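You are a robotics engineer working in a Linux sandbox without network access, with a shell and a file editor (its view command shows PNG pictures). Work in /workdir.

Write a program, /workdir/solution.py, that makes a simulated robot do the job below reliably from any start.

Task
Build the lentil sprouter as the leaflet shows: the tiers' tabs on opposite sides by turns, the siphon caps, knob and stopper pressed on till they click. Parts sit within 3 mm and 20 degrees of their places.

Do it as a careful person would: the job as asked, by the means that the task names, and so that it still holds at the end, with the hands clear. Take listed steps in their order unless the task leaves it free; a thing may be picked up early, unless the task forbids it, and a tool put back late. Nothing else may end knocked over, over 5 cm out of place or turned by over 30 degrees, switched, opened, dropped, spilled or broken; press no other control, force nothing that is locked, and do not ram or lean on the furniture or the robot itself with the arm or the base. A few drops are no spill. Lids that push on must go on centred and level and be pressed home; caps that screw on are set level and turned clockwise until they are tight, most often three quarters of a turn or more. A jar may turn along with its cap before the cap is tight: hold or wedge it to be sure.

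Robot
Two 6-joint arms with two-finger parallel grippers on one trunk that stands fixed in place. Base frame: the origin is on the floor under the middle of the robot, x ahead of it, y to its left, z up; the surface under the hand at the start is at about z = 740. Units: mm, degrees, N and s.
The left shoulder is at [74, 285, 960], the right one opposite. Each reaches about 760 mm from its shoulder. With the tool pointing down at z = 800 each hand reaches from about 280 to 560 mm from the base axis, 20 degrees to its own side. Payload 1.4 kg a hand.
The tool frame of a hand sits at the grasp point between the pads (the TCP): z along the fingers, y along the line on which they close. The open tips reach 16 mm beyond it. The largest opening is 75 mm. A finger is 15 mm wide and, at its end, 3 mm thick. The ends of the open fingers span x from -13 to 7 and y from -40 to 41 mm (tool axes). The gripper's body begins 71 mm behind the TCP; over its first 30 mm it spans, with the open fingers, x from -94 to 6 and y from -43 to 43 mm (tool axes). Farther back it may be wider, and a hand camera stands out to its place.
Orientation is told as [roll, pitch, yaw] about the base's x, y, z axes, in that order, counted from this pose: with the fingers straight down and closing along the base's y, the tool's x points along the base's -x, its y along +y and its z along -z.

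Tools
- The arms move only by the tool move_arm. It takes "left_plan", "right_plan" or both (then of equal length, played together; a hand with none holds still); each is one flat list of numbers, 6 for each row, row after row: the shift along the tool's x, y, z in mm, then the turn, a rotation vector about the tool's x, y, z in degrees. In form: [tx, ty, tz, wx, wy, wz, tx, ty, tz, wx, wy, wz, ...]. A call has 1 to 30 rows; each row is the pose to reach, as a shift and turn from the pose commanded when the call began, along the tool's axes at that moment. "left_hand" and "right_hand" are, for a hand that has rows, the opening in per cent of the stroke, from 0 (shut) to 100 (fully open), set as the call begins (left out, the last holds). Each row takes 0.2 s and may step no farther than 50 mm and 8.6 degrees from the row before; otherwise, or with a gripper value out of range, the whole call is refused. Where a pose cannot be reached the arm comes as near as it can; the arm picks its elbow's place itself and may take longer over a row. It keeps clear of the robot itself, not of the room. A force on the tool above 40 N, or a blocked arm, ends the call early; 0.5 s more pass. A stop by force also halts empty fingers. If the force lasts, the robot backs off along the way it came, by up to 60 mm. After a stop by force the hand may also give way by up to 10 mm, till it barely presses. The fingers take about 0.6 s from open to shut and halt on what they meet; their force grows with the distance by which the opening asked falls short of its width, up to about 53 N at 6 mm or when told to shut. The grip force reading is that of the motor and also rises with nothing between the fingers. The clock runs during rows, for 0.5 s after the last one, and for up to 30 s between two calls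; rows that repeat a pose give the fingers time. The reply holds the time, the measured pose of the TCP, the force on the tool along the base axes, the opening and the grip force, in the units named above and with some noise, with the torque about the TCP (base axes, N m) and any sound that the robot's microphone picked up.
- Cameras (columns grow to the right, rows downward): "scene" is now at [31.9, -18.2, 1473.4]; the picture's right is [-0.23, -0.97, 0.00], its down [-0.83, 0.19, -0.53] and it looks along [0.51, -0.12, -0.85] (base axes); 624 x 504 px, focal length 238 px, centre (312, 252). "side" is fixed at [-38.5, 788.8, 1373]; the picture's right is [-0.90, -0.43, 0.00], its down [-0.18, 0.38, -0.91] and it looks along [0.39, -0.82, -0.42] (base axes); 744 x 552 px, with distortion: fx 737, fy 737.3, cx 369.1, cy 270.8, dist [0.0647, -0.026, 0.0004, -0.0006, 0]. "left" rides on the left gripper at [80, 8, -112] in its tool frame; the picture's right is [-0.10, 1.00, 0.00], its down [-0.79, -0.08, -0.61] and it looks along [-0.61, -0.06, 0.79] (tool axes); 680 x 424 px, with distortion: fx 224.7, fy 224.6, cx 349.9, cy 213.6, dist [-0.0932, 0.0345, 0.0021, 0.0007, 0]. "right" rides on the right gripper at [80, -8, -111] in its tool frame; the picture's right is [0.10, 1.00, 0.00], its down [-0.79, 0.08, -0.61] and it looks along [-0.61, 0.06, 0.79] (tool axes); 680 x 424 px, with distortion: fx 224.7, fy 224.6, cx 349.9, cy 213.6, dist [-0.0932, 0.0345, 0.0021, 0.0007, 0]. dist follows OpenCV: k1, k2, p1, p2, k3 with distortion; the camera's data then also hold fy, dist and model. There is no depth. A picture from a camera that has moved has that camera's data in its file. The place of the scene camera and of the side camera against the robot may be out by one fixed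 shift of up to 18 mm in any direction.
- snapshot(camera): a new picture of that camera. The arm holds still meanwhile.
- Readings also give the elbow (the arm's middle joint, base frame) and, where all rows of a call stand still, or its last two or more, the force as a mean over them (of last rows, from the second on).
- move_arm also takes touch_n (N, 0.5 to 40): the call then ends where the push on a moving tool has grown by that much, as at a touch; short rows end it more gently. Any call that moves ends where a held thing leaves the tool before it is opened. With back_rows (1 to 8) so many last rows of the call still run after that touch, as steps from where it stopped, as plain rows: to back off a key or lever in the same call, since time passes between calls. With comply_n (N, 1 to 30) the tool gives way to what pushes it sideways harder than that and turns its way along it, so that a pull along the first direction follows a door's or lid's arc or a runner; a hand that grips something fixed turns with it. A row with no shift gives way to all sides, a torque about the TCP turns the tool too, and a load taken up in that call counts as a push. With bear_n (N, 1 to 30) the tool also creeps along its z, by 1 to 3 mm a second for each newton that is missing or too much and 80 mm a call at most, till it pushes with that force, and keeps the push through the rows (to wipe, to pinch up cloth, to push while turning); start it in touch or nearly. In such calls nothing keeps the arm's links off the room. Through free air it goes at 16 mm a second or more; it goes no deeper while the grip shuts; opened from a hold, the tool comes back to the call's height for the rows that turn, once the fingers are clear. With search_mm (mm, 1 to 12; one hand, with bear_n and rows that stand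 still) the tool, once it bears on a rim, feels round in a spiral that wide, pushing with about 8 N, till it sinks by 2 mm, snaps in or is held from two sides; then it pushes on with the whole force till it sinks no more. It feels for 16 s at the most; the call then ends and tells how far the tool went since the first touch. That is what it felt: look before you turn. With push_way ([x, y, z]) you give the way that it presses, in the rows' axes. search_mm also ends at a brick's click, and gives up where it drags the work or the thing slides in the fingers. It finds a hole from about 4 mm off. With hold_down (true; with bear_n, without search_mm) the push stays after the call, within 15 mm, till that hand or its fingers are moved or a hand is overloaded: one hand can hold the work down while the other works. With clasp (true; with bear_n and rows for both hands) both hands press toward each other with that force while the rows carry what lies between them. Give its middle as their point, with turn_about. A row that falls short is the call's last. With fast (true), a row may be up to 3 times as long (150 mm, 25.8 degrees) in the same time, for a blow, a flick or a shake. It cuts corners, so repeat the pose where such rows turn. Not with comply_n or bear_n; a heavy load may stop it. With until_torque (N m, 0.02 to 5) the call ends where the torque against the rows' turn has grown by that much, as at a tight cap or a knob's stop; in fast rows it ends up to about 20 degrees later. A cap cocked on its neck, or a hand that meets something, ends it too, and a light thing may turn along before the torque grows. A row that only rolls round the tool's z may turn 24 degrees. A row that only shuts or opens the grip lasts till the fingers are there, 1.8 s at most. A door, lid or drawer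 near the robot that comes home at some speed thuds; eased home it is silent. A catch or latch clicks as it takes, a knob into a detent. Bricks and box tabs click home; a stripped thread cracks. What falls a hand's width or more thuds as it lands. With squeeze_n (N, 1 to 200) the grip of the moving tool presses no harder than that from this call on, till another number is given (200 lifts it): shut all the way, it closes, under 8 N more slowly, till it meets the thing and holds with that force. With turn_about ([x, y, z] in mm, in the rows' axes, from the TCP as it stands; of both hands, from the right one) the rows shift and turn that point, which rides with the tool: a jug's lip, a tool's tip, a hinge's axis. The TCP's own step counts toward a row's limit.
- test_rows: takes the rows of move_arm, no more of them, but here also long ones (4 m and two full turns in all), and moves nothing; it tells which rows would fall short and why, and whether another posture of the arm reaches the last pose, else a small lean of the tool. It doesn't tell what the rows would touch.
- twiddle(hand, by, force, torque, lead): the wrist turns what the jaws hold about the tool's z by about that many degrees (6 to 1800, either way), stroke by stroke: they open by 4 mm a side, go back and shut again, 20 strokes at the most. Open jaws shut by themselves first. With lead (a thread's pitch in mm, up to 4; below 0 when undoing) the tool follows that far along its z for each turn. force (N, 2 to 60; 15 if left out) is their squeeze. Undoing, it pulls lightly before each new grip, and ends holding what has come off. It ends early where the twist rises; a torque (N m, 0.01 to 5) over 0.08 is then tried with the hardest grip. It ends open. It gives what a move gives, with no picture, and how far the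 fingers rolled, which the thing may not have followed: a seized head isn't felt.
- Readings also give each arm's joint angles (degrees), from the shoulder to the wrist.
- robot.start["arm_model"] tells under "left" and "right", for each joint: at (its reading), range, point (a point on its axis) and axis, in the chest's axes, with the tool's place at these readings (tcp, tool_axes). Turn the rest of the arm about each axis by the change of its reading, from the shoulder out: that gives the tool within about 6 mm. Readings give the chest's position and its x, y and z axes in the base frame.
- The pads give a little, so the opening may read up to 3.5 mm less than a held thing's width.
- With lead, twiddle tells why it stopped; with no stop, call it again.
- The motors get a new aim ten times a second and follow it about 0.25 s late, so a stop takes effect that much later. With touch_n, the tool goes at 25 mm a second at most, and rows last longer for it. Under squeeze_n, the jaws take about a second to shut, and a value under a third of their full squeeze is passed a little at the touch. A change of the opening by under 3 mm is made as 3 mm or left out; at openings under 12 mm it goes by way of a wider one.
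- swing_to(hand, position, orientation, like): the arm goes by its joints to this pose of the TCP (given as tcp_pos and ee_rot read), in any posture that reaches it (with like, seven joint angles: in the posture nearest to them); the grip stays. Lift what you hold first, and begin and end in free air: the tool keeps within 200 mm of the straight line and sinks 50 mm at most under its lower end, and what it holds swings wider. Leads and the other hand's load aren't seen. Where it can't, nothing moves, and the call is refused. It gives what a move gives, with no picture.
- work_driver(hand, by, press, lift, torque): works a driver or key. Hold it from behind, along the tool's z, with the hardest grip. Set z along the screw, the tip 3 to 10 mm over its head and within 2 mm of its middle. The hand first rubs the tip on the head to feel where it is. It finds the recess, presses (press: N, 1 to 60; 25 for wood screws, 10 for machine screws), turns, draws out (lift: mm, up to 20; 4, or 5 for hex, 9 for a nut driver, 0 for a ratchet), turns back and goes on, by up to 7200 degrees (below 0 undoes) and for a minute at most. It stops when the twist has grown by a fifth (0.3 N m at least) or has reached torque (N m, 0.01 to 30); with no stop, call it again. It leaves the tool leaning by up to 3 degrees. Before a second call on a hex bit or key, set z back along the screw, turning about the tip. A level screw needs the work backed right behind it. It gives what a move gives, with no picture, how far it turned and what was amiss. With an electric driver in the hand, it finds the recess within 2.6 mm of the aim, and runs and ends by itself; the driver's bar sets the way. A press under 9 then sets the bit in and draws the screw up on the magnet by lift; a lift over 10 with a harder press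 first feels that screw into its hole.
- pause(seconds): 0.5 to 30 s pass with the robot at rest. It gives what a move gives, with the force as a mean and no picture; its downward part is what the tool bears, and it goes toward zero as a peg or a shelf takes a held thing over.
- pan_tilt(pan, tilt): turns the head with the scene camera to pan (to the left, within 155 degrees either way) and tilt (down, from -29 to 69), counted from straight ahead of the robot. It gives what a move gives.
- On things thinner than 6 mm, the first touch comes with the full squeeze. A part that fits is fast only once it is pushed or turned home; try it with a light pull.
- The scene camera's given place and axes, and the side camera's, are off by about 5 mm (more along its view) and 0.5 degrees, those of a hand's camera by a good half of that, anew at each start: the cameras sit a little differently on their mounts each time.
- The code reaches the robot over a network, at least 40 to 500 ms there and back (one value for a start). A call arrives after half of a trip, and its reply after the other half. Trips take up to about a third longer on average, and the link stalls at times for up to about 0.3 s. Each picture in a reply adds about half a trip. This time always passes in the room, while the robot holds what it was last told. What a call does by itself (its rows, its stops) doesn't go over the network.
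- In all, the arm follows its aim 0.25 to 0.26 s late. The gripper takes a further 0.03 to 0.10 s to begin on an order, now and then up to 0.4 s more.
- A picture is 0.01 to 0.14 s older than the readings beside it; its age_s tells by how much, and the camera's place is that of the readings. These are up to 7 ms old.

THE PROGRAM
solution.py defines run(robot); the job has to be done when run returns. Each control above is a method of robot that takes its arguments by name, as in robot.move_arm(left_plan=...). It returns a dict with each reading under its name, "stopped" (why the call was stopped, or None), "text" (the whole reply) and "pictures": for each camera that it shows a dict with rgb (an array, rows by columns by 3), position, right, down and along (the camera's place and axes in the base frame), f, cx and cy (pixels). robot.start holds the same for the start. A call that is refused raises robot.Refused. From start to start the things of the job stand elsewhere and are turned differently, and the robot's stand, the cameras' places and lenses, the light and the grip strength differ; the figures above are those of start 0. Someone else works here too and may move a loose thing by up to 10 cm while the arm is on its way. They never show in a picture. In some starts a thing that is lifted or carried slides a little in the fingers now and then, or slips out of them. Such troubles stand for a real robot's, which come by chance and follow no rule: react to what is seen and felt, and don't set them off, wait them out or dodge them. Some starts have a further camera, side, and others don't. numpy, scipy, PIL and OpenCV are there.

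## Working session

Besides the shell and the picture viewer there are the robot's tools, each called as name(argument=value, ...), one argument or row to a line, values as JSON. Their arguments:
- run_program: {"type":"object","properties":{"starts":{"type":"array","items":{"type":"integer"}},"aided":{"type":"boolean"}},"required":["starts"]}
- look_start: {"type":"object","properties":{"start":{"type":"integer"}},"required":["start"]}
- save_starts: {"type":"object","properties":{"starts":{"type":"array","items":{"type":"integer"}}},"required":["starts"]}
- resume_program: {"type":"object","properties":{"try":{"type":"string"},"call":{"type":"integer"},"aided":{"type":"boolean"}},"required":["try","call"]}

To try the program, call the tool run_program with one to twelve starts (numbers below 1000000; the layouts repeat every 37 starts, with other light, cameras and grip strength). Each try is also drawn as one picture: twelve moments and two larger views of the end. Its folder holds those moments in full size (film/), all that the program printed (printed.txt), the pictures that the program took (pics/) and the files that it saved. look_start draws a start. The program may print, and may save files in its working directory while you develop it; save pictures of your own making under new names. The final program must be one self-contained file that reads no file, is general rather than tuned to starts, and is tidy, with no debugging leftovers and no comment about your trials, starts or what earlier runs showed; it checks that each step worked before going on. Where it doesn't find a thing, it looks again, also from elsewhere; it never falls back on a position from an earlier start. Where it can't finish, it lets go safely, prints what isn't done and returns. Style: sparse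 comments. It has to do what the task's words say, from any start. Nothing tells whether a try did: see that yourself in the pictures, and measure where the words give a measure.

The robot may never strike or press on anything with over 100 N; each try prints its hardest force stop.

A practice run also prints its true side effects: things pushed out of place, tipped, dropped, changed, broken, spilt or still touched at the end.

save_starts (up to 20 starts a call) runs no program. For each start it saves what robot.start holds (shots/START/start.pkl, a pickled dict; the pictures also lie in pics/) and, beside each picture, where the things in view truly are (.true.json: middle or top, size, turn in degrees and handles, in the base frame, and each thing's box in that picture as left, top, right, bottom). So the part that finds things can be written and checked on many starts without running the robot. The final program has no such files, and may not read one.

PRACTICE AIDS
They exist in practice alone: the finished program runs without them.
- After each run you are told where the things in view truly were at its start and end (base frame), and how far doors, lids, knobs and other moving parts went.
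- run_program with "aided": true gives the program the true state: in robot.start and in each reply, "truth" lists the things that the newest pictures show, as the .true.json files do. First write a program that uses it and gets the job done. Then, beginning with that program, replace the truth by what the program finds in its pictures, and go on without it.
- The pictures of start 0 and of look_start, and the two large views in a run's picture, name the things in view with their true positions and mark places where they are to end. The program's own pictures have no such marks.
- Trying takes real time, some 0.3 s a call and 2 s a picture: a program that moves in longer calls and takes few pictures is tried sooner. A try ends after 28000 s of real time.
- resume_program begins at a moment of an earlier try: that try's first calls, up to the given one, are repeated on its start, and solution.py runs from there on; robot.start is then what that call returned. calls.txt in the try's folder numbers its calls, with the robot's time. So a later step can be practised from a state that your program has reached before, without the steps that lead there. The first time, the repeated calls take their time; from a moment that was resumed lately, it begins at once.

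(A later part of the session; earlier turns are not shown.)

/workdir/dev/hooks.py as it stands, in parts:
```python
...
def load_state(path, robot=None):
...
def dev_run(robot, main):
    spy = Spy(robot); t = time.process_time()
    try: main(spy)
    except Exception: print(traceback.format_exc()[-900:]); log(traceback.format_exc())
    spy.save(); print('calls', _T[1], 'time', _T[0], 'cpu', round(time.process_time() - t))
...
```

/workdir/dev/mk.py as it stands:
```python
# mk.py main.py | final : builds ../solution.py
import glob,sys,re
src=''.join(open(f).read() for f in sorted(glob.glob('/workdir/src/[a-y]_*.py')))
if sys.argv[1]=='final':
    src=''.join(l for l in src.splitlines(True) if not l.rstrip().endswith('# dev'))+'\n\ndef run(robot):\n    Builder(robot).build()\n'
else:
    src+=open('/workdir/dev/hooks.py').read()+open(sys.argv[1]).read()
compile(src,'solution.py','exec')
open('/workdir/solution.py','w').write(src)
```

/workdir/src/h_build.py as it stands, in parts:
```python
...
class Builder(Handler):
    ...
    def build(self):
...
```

```bash
cd /workdir/src && cat g_hands.py
```

```text
# ---------------------------------------------------------------- handling

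RISE = 40.0
TURNS = np.arange(-180, 180, 10.0)


def pinch(top, yaw, lean, depth):
    """The tool pose whose fingertips lie about the plumb line through top and reach down by depth."""
    pose = tool_pose(top, yaw, lean) @ shift(0, 0, 3 - TIP)
    return lifted(pose, top[..., 2] - depth - carry(pose, finger_piece(0, 1, 0))[..., 2].min(-1))


def holds(part, skews=(0, 10, -10, 20, -20)):
    """The ways to take a part as it stands or lies, as tool poses in its own axes."""
    kind = part.kind
    if part.upright:
        yaw, lean, side = grid(TURNS, np.arange(-5, 56, 5), (-1, 1) if kind.wall else (0,))
        top = np.array([0, 0, kind.hold_top])
        if kind.wall:
            # The flat pads have to lie evenly on the curved wall.
            back = (kind.hold_depth - 6) / 2 * (np.tan(np.radians(42 - lean)) - np.tan(np.radians(lean)))
            top = top + (side * (kind.wall + 1.7))[:, None] * heading(yaw + 90) - back[:, None] * heading(yaw)
        return pinch(top, yaw, lean, kind.hold_depth)
    if not part.lying:
        return inverse(part.pose) @ pinch(part.mark.point, *grid(TURNS, np.arange(-30, 56, 5)), kind.height - 6)
    way, skew, lean = grid((0, 90, 180, 270), skews, np.arange(-30, 49, 6))
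    along = bearing(part.attitude[:3, 2]) + skew
    top = part.middle + (1.5 * (way % 180 == 0))[:, None] * heading(along)
    keep = (way % 180 == 0) | (lean % 12 == 0) & (lean > -10)
    return (inverse(part.pose) @ pinch(top, along + way, lean, kind.radius - 1.5))[keep]


def squared(part, tool):
    """The pose of a part once it is gripped: the pads turn a lying one into line."""
    skew = wrap(4 * (bearing(tool[..., :3, 1]) - bearing(part.attitude[:3, 2]))) / 4
    return shift(*part.middle) @ turn(Z, skew * part.lying) @ shift(*-part.middle) @ part.pose


class Handler(Workcell):
    def use(self, arm):
        if self.active is not arm:
            self.park(self.active)
            self.active = arm
        if not arm.calibrated:
            self.survey(arm)

    def close_looks(self, arm, part):
        """Up to four views of a part from near by, each from another side."""
        tried = []
        while len(tried) < 4 and part.mark:
            poses, distance, swing, lean, room = self.viewpoints(arm, part.middle, (200, 230, 260, 300, 350), (8, 16))
            if not len(poses):
                return
            merit = np.minimum(room, 25) * 6 - distance / 2 - np.abs(swing) / 5 - self.bad_luck(poses)
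            if part.upright and not (part.kind is STOPPER and part.tumbled):
                merit -= np.maximum(lean, 10)
            else:
                facing = (origin(poses @ arm.mount) - part.middle) @ part.attitude[:3, 2] / distance
                merit -= 150 * np.abs(np.abs(facing) - 0.7)
            for earlier in tried:
                merit += np.minimum(np.abs(swing - earlier), 45) * 2
            tried.append(swing[np.argmax(merit)])
            self.travel(arm, poses[np.argmax(merit)], None if arm.held or arm.gap > 20 else STROKE)
            view = self.look(arm)
            if part.mark:
                yield view

    def inspect(self, arm, part):
        """Looks until it is known how the part lies and is turned."""
        views = []
        for view in self.close_looks(arm, part):
            views.append(view)
            if not part.kind.big:
                if len(views) > 1 and self.confirm(views, part):
                    return True
            elif part.seen is view or (part.kind.hole and self.find_tilt(view, part)):
                if part.built or not part.kind.hole or self.find_turn(view, part, 0.27 - 0.05 * len(views)) is not None:
                    return True
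        return False

    def confirm(self, views, part):
        """Settles from close views whether a small part stands or lies, and which end is which."""
        for view in views:
            self.cover(view, part)
        misfit, pose = self.posture(views, part, part.spot)
        log('  confirm', part.name, '%.2f' % misfit, origin(pose @ shift(z=part.kind.height / 2)) - part.middle, pose[2, 2], part.attitude[2, 2])  # dev
        if misfit > 0.45:
            return False
        if part.lying or abs(pose[2, 2]) < 0.9:
            part.put(pose, 3)
            part.tumbled = True
        trust = sum(self.right_way(view, part) for view in views)
        if part.kind is STOPPER and not part.tumbled:
            trust += 4 * part.attitude[2, 2]
        if trust < 0:
            part.put(part.flipped, 3)
        return abs(trust) > 0.9 - 0.15 * len(views)

    def look_over(self, arm, target):
        """Two steep views of a place, from different sides."""
        views = []
        for swing_wish in (-35, 35):
            poses, distance, swing, lean, room = self.viewpoints(arm, target, (210, 250, 300, 350), (8, 16))
            if len(poses):
                merit = np.minimum(room, 25) * 6 - distance / 2 - np.abs(swing - swing_wish) - 2 * np.maximum(lean, 5)
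                self.travel(arm, poses[np.argmax(merit - self.bad_luck(poses))], STROKE)
                views.append(self.look(arm))
        return views

    def examine(self, part):
        """Inspects a part with the main arm or, failing that, with the other one if that is nearer."""
        self.use(self.main)
        if part.mark and self.inspect(self.main, part):
            return True
        if not part.mark or self.nearest(part) is self.main:
            return False
        self.use(self.nearest(part))
        seen = part.mark and self.inspect(self.active, part)
        self.use(self.main)
        return seen

    def locate(self, part):
        arm, top = self.main, self.stack[-1]
        for _ in range(3):
            if self.examine(part):
                return self.room.update([part])
            part.mark = None
            views = self.look_over(arm, top.middle) if top.built else []
            if part.last_spot is not None and norm((part.last_spot - top.middle)[:2]) > 60:
                views += self.look_over(arm, np.append(part.last_spot[:2], TABLE))
            views += self.survey(arm)
            self.find(views, [other for other in self.parts if not other.built])
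            for view in views:
                self.cover(view)
                self.room.carve(view, 800)
        raise Failed(f'the {part.name} is not to be found')

    def bad_luck(self, poses):
        """A cost for poses like those at which something went wrong."""
        cost = np.zeros(len(poses))
        for goal in self.bad_goals:
            near = norm(origin(poses - goal)) < 40
            cost += 60 * near * (np.trace(poses[:, :3, :3] @ goal[:3, :3].T, axis1=1, axis2=2) > 1 + 2 * np.cos(0.4))
        return cost

    def rate(self, arm, poses, part, least=1.5):
        """How easily the hand takes or leaves a part at each tool pose; minus infinity where it can't."""
        keys = np.round(1000 * poses.reshape(-1, 16) + 0.123).astype(int)
        _, first, spread = np.unique(keys, axis=0, return_index=True, return_inverse=True)
        unique = poses.reshape(-1, 4, 4)[first]
        merit = np.full(len(unique), -np.inf)
        reach = arm.reach(unique, lifted(unique, RISE))
        usable = np.flatnonzero((reach > 0) & (np.abs(unique[:, 2, 1]) < 0.5))
        stages = (0, part.kind.width), (0, part.kind.opening), (RISE / 2, part.kind.opening)
        for first in range(0, len(usable), 500):
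            batch = usable[first:first + 500]
            room = np.min([self.clearance(arm, lifted(unique[batch], up), gap, [part]) for up, gap in stages], 0)
            ease = 60 * np.log(np.clip(room, 1, 14)) + 30 * np.minimum(room - 1, 0)
            merit[batch] = np.where(room > least, ease, -np.inf) + 20 * np.log(np.minimum(reach[batch], 15) + 2)
        merit -= self.bad_luck(unique)
        return merit[spread.ravel()].reshape(poses.shape[:-2])

    def choose(self, arm, part, targets, costs):
        """The best hold by which the part can be taken and left at one of the targets, and its merit."""
        ways = holds(part)
        picks = part.pose @ ways
        own = part.distance(carry(picks, hand_balls(part.kind.opening)[0])) - hand_balls(part.kind.opening)[1]
        merit = self.rate(arm, picks, part) + np.where(own.min(-1) > 2, 8 * np.minimum(own.min(-1), 5), -np.inf)
        ways, merit = ways[np.isfinite(merit)], merit[np.isfinite(merit)]
        if not len(ways):
            return -np.inf, None
        lean = -np.degrees(np.arcsin(np.clip(ways[:, 2, 0], -1, 1)))
        merit -= part.upright * np.abs(lean - 12) * (0.4 if part.kind.big else 1.0)
        grips = inverse(squared(part, part.pose @ ways)) @ part.pose @ ways
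        merit -= 3 * norm(to_twist(inverse(grips) @ ways)[:, 3:])
        total = merit + self.rate(arm, targets[:, None] @ grips, part) - costs[:, None]
        way = np.argmax(total.max(0))
        target = np.argmax(total[:, way])  # dev
        log('choose', arm.name, part.name, len(ways), 'merit %.0f of %.0f, cost %.0f' % (merit[way], total.max(), costs[target]), 'lean %.0f' % -np.degrees(np.arcsin((part.pose @ ways[way])[2, 0])), arm.joints(part.pose @ ways[way]), arm.joints(targets[target] @ ways[way]))  # dev
        return total.max(), ways[way]

    def take(self, arm, part, hold):
        kind, planned = part.kind, part.pose

        def look_again():
            view = self.look(arm)
            missing = not part.mark or (kind.big and part.seen is not view and self.in_view(view, part) > 0.7)
            if missing or norm(origin(part.pose - planned)) > 8:
                raise Failed(f'the {part.name} is not where it was')

        self.travel(arm, lifted(planned @ hold, RISE), kind.opening, then=planned @ hold)
        for height in (kind.hold_depth + 5, 0):
            look_again()
            if not arm.approach(shift(*origin(part.pose - planned)) @ lifted(planned @ hold, height)):
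                raise Failed(f'something is in the way of the {part.name}')
        look_again()
        pose = squared(part, arm.pose)
        arm.set_gap(0, 4)
        if not kind.width / 2 < arm.gap < (kind.height if abs(hold[2, 1]) > 0.7 else kind.width) + 3:
            raise Failed(f'the fingers missed the {part.name}')
        arm.held, arm.grip = part, inverse(arm.pose) @ pose
        arm.grip[1, 3] = inverse(hold)[1, 3] if kind.wall else -arm.grip[1, 2] * kind.height / 2
        part.mark, part.built = None, False
        log('grip', part.name, to_twist(hold @ arm.grip))  # dev
        arm.rise(RISE)

    def aim(self, arm, targets, costs):
        """The best of the targets for the part in the hand."""
        merit = self.rate(arm, targets @ inverse(arm.grip), arm.held, least=-1.5) - costs
        if not np.isfinite(merit.max()):
            raise Failed(f'there is no way to put the {arm.held.name} down')
        return targets[np.argmax(merit)]

    def measure_load(self, arm, view):
        """Where the part truly hangs in the fingers."""
        part = arm.held
        self.cover(view, part)
        pose = arm.pose @ arm.grip
        if part.kind is TIER:
            view.hide(carry(pose, TAB), 3)
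        if part.kind.big:
            fit = fit_part(view, part, pose, (3, 3, 5, 1.5, 1.5), (12, 8, 5, 2.5, 2.5))
        else:
            # Only the ends are of use: the flanks lie against the fingers or mirror what is below.
            across = arm.pose[:3, 1]
            fit = Fit(view, [carry(pose, part.kind.body)], part.colour, (0.5, 0.5, 5), (10, 6, 3, 2.5), 80,
                      usable=lambda points: np.abs((points - origin(pose)) @ across) < 0.55 * part.kind.radius)
        log('  held', part.name, type(fit).__name__, 'shown %.2f q %.2f' % (fit.shown, fit.quality), fit.shift, fit.tilt)  # dev
        if fit.quality > 0.45:
            arm.grip = inverse(arm.pose) @ fit.motion @ pose

    def let_go(self, arm):
        part, pose = arm.held, arm.pose @ arm.grip
        arm.set_gap(part.kind.opening, 4)
        arm.held = None
        return pose

    def sites(self, part, count=8):
        """Free places on the table that the main arm reaches with ease."""
        spots = self.room.cells[::3, ::3].reshape(-1, 3) + [0, 0, 6]
        reach = norm((spots - origin(self.main.base))[:, :2])
        spots = spots[(reach > 220) & (reach < 560) & self.room.on_table(spots, part.kind.radius + 30)]
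        free = np.min([self.room.distance(spots)] + [other.distance(spots) for other in self.standing()
                                                      if other is not part], 0) - part.kind.radius
        merit = np.minimum(free, 90) - np.abs(norm((spots - origin(self.main.base))[:, :2]) - 350) / 3
        merit -= 150 * ramp(self.room.bare(spots) - part.kind.radius, 25, 5)
        merit[free < 15] = -np.inf
        sites = []
        while len(sites) < count and np.isfinite(merit.max()):
            sites.append((*spots[np.argmax(merit), :2], TABLE, merit.max()))
            merit[norm(spots - spots[np.argmax(merit)]) < 45] = -np.inf
        return np.reshape(sites, (-1, 4))

    def table_targets(self, part, upright):
        """Poses on the table, with their costs; a lying part is to be stood up, or else laid where that can be done."""
        sites, kind = self.sites(part), part.kind
        if not len(sites):
            raise Failed('there is no free place on the table')
        index, yaw = grid(range(len(sites)), TURNS)
        sites = sites[index.astype(int)]

        def tilted(*tilts):
            poses = [resting(kind, sites, yaw, tilt) for tilt in tilts]
            return np.concatenate(poses), np.concatenate([2 * tilt - sites[:, 3] / 2 for tilt in tilts])

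        if upright:
            return tilted(0)
        (stands, stand_costs), (lays, lay_costs) = tilted(12, 18, 24), tilted(90, 105, 120)
        laid = Part(part.name, kind, part.colour)
        laid.put(lays[0])
        ways = holds(laid, (0,))
        ease = self.rate(self.main, tilted(24)[0][:, None] @ ways, part).max(0)
        ease = ease[ease > 0] + self.rate(self.main, tilted(90)[0][:, None] @ ways[ease > 0], part)
        lay_costs += np.tile(570 - np.maximum(ease.max(1, initial=0), self.random.uniform(0, 100, len(sites))), 3)
        return np.concatenate([stands, lays]), np.append(stand_costs, lay_costs)

    def set_down(self, arm, target):
        part = arm.held
        self.travel(arm, lifted(target @ inverse(arm.grip), RISE), then=target @ inverse(arm.grip))
        self.look(arm)
        tool = target @ inverse(arm.grip)
        arm.go(lifted(tool, 22))
        arm.lower(lifted(tool, -12), 4, 2)
        log('set down', origin(arm.pose @ arm.grip - target)); side(self, part.name)  # dev
        if arm.pose[2, 3] > tool[2, 3] + 12:
            raise Failed(f'something is in the way under the {part.name}')
        pose = self.let_go(arm)
        middle, axis = origin(pose @ shift(z=part.kind.height / 2)), pose[:3, 2]
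        if axis[2] > 0.8:
            part.put(shift(*pose[:2, 3], TABLE) @ turn(Z, bearing(pose[:3, 0])))
        else:
            part.put(resting(part.kind, np.append(middle[:2], TABLE), bearing(axis), 90))
        arm.rise(RISE)
        side(self, part.name)  # dev

    def rearrange(self, part):
        """Stands a part up, or moves it to where the main arm can work with it."""
        targets, costs = self.table_targets(part, part.upright)
        for arm in sorted(self.arms, key=lambda arm: arm is not self.main):
            if arm is not self.active:
                self.park(self.active)
            merit, hold = self.choose(arm, part, targets, costs)
            if np.isfinite(merit):
                self.use(arm)
                self.take(arm, part, hold)
                return self.set_down(arm, self.aim(arm, targets, costs))
        raise Failed(f'neither hand can take the {part.name}')

    def fetch(self, part, seats, costs):
        """Takes a part into the main hand so that it can be left at one of the seats on the stack.

        Where that can't be done as the part lies, it is only rearranged, and this gives False.
        """
        if part.upright:
            merit, hold = self.choose(self.main, part, shift(*self.stack[-1].mark.point) @ seats, costs)
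            if np.isfinite(merit):
                self.take(self.main, part, hold)
                return True
        self.rearrange(part)
        return False
```

```bash
cd /workdir/dev && cat > x13.py <<'E'
def main(robot):
    load_state('/workdir/runs/047_start113/state_255_done6.pkl', robot).build()
def run(robot): dev_run(robot, main)
E
ls /workdir/runs/047_start113/ | head -40; python mk.py x13.py
```

```text
calls.pkl
calls.txt
film
film.png
out.txt
pics
printed.txt
solution.py
state_023_done1.pkl
state_050_done2.pkl
state_093_over_green.pkl
state_105_done3.pkl
state_152_over_cap.pkl
state_162_done4.pkl
state_183_over_yellow.pkl
state_195_done5.pkl
state_240_over_cap.pkl
state_255_done6.pkl
```

resume_program(
  try="047_start113",
  call=255,
  aided=false,
)

```text
start 113: the program ran to its end; ended at 2133 s after 992 calls; force stops 0; side effects: none; picture: runs/048_start113/film.png
truly, at the start (base frame, mm): sprouter catch bowl middle [649.0, -189.0, 765.0], turned -89.0 degrees; green sprouting tier middle [682.0, -360.0, 761.0], turned -9.0 degrees; yellow sprouting tier middle [497.0, 58.0, 761.0], turned 58.0 degrees; orange sprouting tier middle [675.0, -11.0, 761.0], turned 6.0 degrees; sprouter lid middle [507.0, -381.0, 752.0], turned -69.0 degrees; siphon cap middle [463.0, -172.0, 749.0], turned -164.0 degrees; siphon cap middle [582.0, -272.0, 751.0], turned -109.0 degrees; siphon cap middle [453.0, -244.0, 749.0], turned -149.0 degrees; wooden lid knob middle [400.0, -151.0, 754.0], turned -168.0 degrees; filler stopper middle [428.0, -279.0, 752.0], turned 11.0 degrees; vent cap middle [449.0, 188.0, 748.0], turned -89.0 degrees; stuffer crosshead middle [543.0, 250.0, 751.0], turned -85.0 degrees; wing nut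 middle [452.0, 328.0, 750.0], turned -59.0 degrees
truly, at the end (base frame, mm): sprouter catch bowl middle [489.0, -83.0, 765.0], turned -87.0 degrees; green sprouting tier middle [489.0, -93.0, 805.0], turned -92.0 degrees; yellow sprouting tier middle [488.0, -72.0, 841.0], turned 88.0 degrees; orange sprouting tier middle [740.0, 62.0, 761.0], turned 7.0 degrees; sprouter lid middle [507.0, -381.0, 752.0], turned -69.0 degrees; siphon cap middle [488.0, -107.0, 805.0], turned 91.0 degrees; siphon cap middle [582.0, -272.0, 751.0], turned -109.0 degrees; siphon cap middle [489.0, -58.0, 841.0], turned -79.0 degrees; wooden lid knob middle [400.0, -151.0, 754.0], turned -168.0 degrees; filler stopper middle [428.0, -279.0, 752.0], turned 11.0 degrees; wing nut middle [451.0, 413.0, 750.0], turned -119.0 degrees; wing nut middle [452.0, 328.0, 750.0], turned -59.0 degrees; stuffing nozzle middle [480.0, 514.0, 751.0], turned -89.0 degrees
Trouble: neither hand can take the orange tier.
Trouble: the orange tier is not to be found.
Trouble: the orange tier is not to be found.
Trouble: the orange tier is not to be found.
Trouble: the orange tier is not to be found.
Trouble: neither hand can take the orange tier.
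Not done: stacking the orange tier, pressing a cap into the orange tier, putting the lid on, pressing the knob on, pressing the stopper on.
calls 1247 time 2132.8 cpu 215
```

```bash
cd /workdir/runs/048_start113 && cat out.txt | cut -c1-230 | head -70; ls pics | wc -l; ls pics | head -60
```

```text
255    0.0 travel right [583.28  -7.71 923.27] [28.27 50.13 51.77 36.38 89.51  4.25] cost 187 lack 0 of 27
257  470.1   play right 18 {} -> [580.76  -8.63 920.14] err [ 4.1   0.13  0.61 -0.44  0.47 -0.43] F [2.9 2.6 0.3] gap 31.6 None None []
258  470.1     sight orange tier  d 356 shown 1.00 q 0.97 [ 2.03 -1.9   2.79]
258  470.1   look right 1 wobble [ 0.76 -0.68 -0.15  0.2   0.21  0.09] miss [-0.37  0.75 -0.96]
258  470.1     turn orange tier d 370 strength 0.06 hole 0.06 tab 0.00 rival -0.00 yaw 7.5 -> 7.5 r 24.0
258  470.1 travel right [568.26  30.41 923.29] [ 34.65  55.54  41.31  43.47 102.98  21.03] cost 58 lack 0 of 27
260  473.2   play right 6 {} -> [570.1   31.23 925.22] err [-2.74  0.54 -0.14  0.12 -0.18  0.27] F [2.9 1.9 1. ] gap 31.6 None None []
261  473.2     sight orange tier  d 354 shown 1.00 q 0.97 [0.68 1.78 2.71]
261  473.2   look right 1 wobble [-0.37 -0.78 -0.29  0.24 -0.1  -0.04] miss [ 0.13  0.4  -0.23]
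261  473.2     turn orange tier d 370 strength 0.02 hole -0.02 tab 0.00 rival 0.02 yaw 7.5 -> 7.5 r 24.0
261  473.2 travel right [608.15 -40.64 923.3 ] [ 21.85  55.49  41.63  43.13  76.05 -12.54] cost 115 lack 0 of 27
263  476.9   play right 10 {} -> [607.85 -41.43 923.84] err [ 0.14 -0.37 -0.88  0.68  0.    0.62] F [1.3 0.9 0.9] gap 31.6 None None []
264  476.9     sight orange tier  d 356 shown 1.00 q 0.96 [ 1.41 -0.38  2.23]
264  476.9   look right 1 wobble [ 0.41 -0.63 -0.14  0.19  0.11  0.05] miss [-0.12  0.58 -0.95]
264  476.9     turn orange tier d 360 strength -0.00 hole -0.00 tab 0.00 rival -0.00 yaw -19.5 -> -19.5 r 24.0
264  476.9 travel right [568.53  30.53 923.31] [ 34.64  55.67  41.02  43.61 102.97  21.04] cost 115 lack 0 of 27
266  480.4   play right 9 {} -> [566.72  30.53 921.93] err [ 2.28  0.28 -0.16 -0.66  0.24 -0.84] F [2.6 1.1 0.7] gap 31.6 None None []
267  480.4     sight orange tier  d 356 shown 1.00 q 0.97 [0.1  1.23 2.8 ]
267  480.4   look right 1 wobble [-0.27 -0.73 -0.23  0.23 -0.07 -0.03] miss [ 0.09  0.45 -0.53]
267  480.4     turn orange tier d 371 strength 0.03 hole 0.03 tab 0.00 rival 0.02 yaw 7.5 -> 7.5 r 24.0
267  480.4 travel right [ 232.34 -330.39 1020.  ] [-10.85 -11.75 105.65  84.43  90.2    4.02] cost 617 lack 0 of 27
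269  487.0   play right 24 {'right_hand': 100.0} -> [ 230.83 -329.74 1018.87] err [ 1.61  0.25  1.04 -0.16 -0.22  0.83] F [-0.6  0.5 -1. ] gap 74.8 None None []
269  487.0 travel left [ 394.7  -201.24  853.55] [-58.91  56.18  56.55  29.41  75.96 -17.34] cost 1042 lack 0 of 27
271  492.6   play left 22 {'left_hand': 100.0} -> [ 395.2  210.7 1020.6] err [ 1.54  0.63 -0.75  0.21  0.39  0.05] F [-1.8  0.2 -1.5] gap 75.1 None None []
272  497.8   play left 22 {'left_hand': 100.0} -> [ 397.4 -200.6  855.2] err [-2.42  2.13 -0.12 -0.37 -0.1   0.28] F [ 0.2 -0.4  0.2] gap 75.1 None None []
273  497.8     sight lid          d 365 shown 0.82 q 0.62 [  9.52  -2.32 -14.98]
273  497.8   look left 1 wobble [ 0.01  0.01 -0.03 -0.    0.   -0.  ] miss [-0.1  -0.12  0.53]
273  497.8 travel left [352.64 -87.38 942.98] [-53.37  44.84  53.13  64.21  81.26 -24.88] cost 173 lack 0 of 27
275  501.1   play left 8 {'left_hand': 100.0} -> [354.78 -87.25 938.78] err [-0.23  1.13  4.55 -0.26 -0.41  0.24] F [-0.7 -0.1 -0.7] gap 75.1 None None []
276  501.1     sight bowl         d 341 shown 0.50
276  501.1     sight yellow tier  d 289 shown 0.68 q 1.00 [2.01 9.7  4.66]
276  501.1     sight orange tier  d 538 shown 1.00 q 0.98 [  9.36   4.21 -10.04]
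276  501.1   look left 2 wobble [-0.39 -0.1   0.1   0.01 -0.08 -0.01] miss [-0.11  0.11 -0.52  3.71 -0.69  4.67]
276  501.1 travel left [467.6   58.25 874.09] [-27.73  45.96  64.35  57.25 105.97  44.25] cost 270 lack 0 of 27
278  505.8   play left 14 {'left_hand': 100.0} -> [465.48  58.19 873.57] err [ 0.65 -2.04  0.34  0.19  0.14 -0.93] F [ 0.3 -0.1 -0.3] gap 75.1 None None []
279  505.8     sight bowl         d 314 shown 0.45
279  505.8     sight yellow tier  d 272 shown 0.65 q 1.00 [-5.1  -4.39 -0.84]
279  505.8     sight orange tier  d 356 shown 0.97 q 0.85 [-4.08 -5.17 -3.04]
279  505.8   look left 2 wobble [ 0.22 -0.1  -0.12  0.02  0.05 -0.03] miss [-0.05  0.05  0.47  0.17 -0.04  0.13]
279  505.8 travel left [516.76 115.28 844.34] [-22.33  64.95  35.52  76.18 100.31  54.55] cost 109 lack 0 of 27
281  508.8   play left 6 {'left_hand': 100.0} -> [517.06 113.54 844.29] err [-1.74 -0.06  0.33  0.3  -0.55  0.34] F [-0.1 -0.6  0.8] gap 75.1 None None []
282  508.8     sight orange tier  d 318 shown 1.00 q 0.88 [-0.01  0.71 -0.11]
282  508.8   look left 1 wobble [ 0.    0.03  0.14 -0.01 -0.02  0.  ] miss [-0.21  0.03 -0.24]
282  508.8 travel left [471.56 -11.67 912.44] [-37.39  43.85  61.75  48.6   81.39 -18.69] cost 233 lack 0 of 27
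284  514.3   play left 18 {'left_hand': 100.0} -> [470.04 -10.74 909.11] err [ 3.05  0.44  2.12 -0.22  0.3   0.68] F [ 1.2 -1.2  0.2] gap 75.1 None None []
285  514.3     sight bowl         d 265 shown 0.53
285  514.3     sight yellow tier  d 211 shown 0.75 q 1.00 [-2.03 -1.58  0.04]
285  514.3     sight orange tier  d 425 shown 0.68 q 1.00 [-2.02 -2.59  1.48]
285  514.3     sight lid          d 490 shown 1.00 q 0.91 [-3.9 -4.4 -5.1]
285  514.3   look left 3 wobble [ 0.92  0.14  0.5  -0.02  0.22 -0.14] miss [-0.08 -0.02 -0.09 -0.96  0.66 -1.95 -3.24 -0.94  2.9 ]
285  514.3 travel left [343.03 -42.05 911.25] [-47.75  45.79  55.06  72.33  88.67 -18.46] cost 156 lack 0 of 27
287  517.8   play left 8 {'left_hand': 100.0} -> [345.33 -41.83 913.95] err [-2.15  1.33 -2.29 -0.34 -0.82 -0.24] F [-0.9  1.  -0.5] gap 75.1 None None []
288  517.8     sight yellow tier  d 292 shown 0.57 q 1.00 [-4.82  0.68 -0.47]
288  517.8     sight orange tier  d 527 shown 0.62 q 1.00 [-3.88 -0.96 -0.98]
288  517.8   look left 2 wobble [ 0.64  0.9   0.28 -0.16  0.1  -0.06] miss [-0.5  -0.79 -2.69 -1.65  0.11 -2.14]
288  517.8 mount left [[-0.07  1.5   0.15]
 [-0.12  1.49  0.23]
 [-0.13  1.49  0.29]
 [-0.06  1.51  0.12]
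 [-0.07  1.51  0.23]
 [-0.06  1.49  0.12]]
288  517.8     sight lid          d 372 shown 1.00 q 0.83 [-1.42  1.5   1.41]
288  517.8     sight siphon cap   d 363 shown 1.00 q 1.00 [ 1.96  0.08 -0.74]
288  517.8     sight knob         d 179 shown 0.65 q 1.00 [-2.31  2.93  1.45]
288  517.8     sight stopper      d 254 shown 1.00 q 1.00 [-1.86  2.92  1.34]
288  517.8   look left 4 wobble [-0.43 -0.31  0.16  0.09 -0.04  0.03] miss [-0.45 -0.33  2.26  2.09 -2.95 11.33 -0.59  1.21 -1.64  0.47  1.01 -2.36]
288  517.8     sight bowl         d 334 shown 0.50 q 1.00 [-0.09  1.82  0.11]
288  517.8     sight yellow tier  d 285 shown 0.70 q 1.00 [-0.97  1.79  0.91]
288  517.8     sight orange tier  d 542 shown 0.93 q 1.00 [ 0.56  2.46 -0.31]
288  517.8     sight lid          d 493 shown 0.55 q 0.95 [ 1.85 -0.28 -0.88]
612
1000_right.json
1000_right.png
1003_right.json
1003_right.png
1006_right.json
1006_right.png
1009_right.json
1009_right.png
1012_right.json
1012_right.png
1015_right.json
1015_right.png
1018_right.json
1018_right.png
1021_right.json
1021_right.png
1024_right.json
1024_right.png
1027_right.json
1027_right.png
1033_left.json
1033_left.png
1036_left.json
1036_left.png
1039_left.json
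1039_left.png
1043_left.json
1043_left.png
1049_right.json
1049_right.png
1052_right.json
1052_right.png
1055_right.json
1055_right.png
1057_right.json
1057_right.png
1060_right.json
1060_right.png
1062_right.json
1062_right.png
1065_right.json
1065_right.png
1068_right.json
1068_right.png
1071_right.json
1071_right.png
1074_right.json
1074_right.png
1077_right.json
1077_right.png
1079_right.json
1079_right.png
1082_right.json
1082_right.png
1085_right.json
1085_right.png
1088_right.json
1088_right.png
1091_right.json
1091_right.png
```

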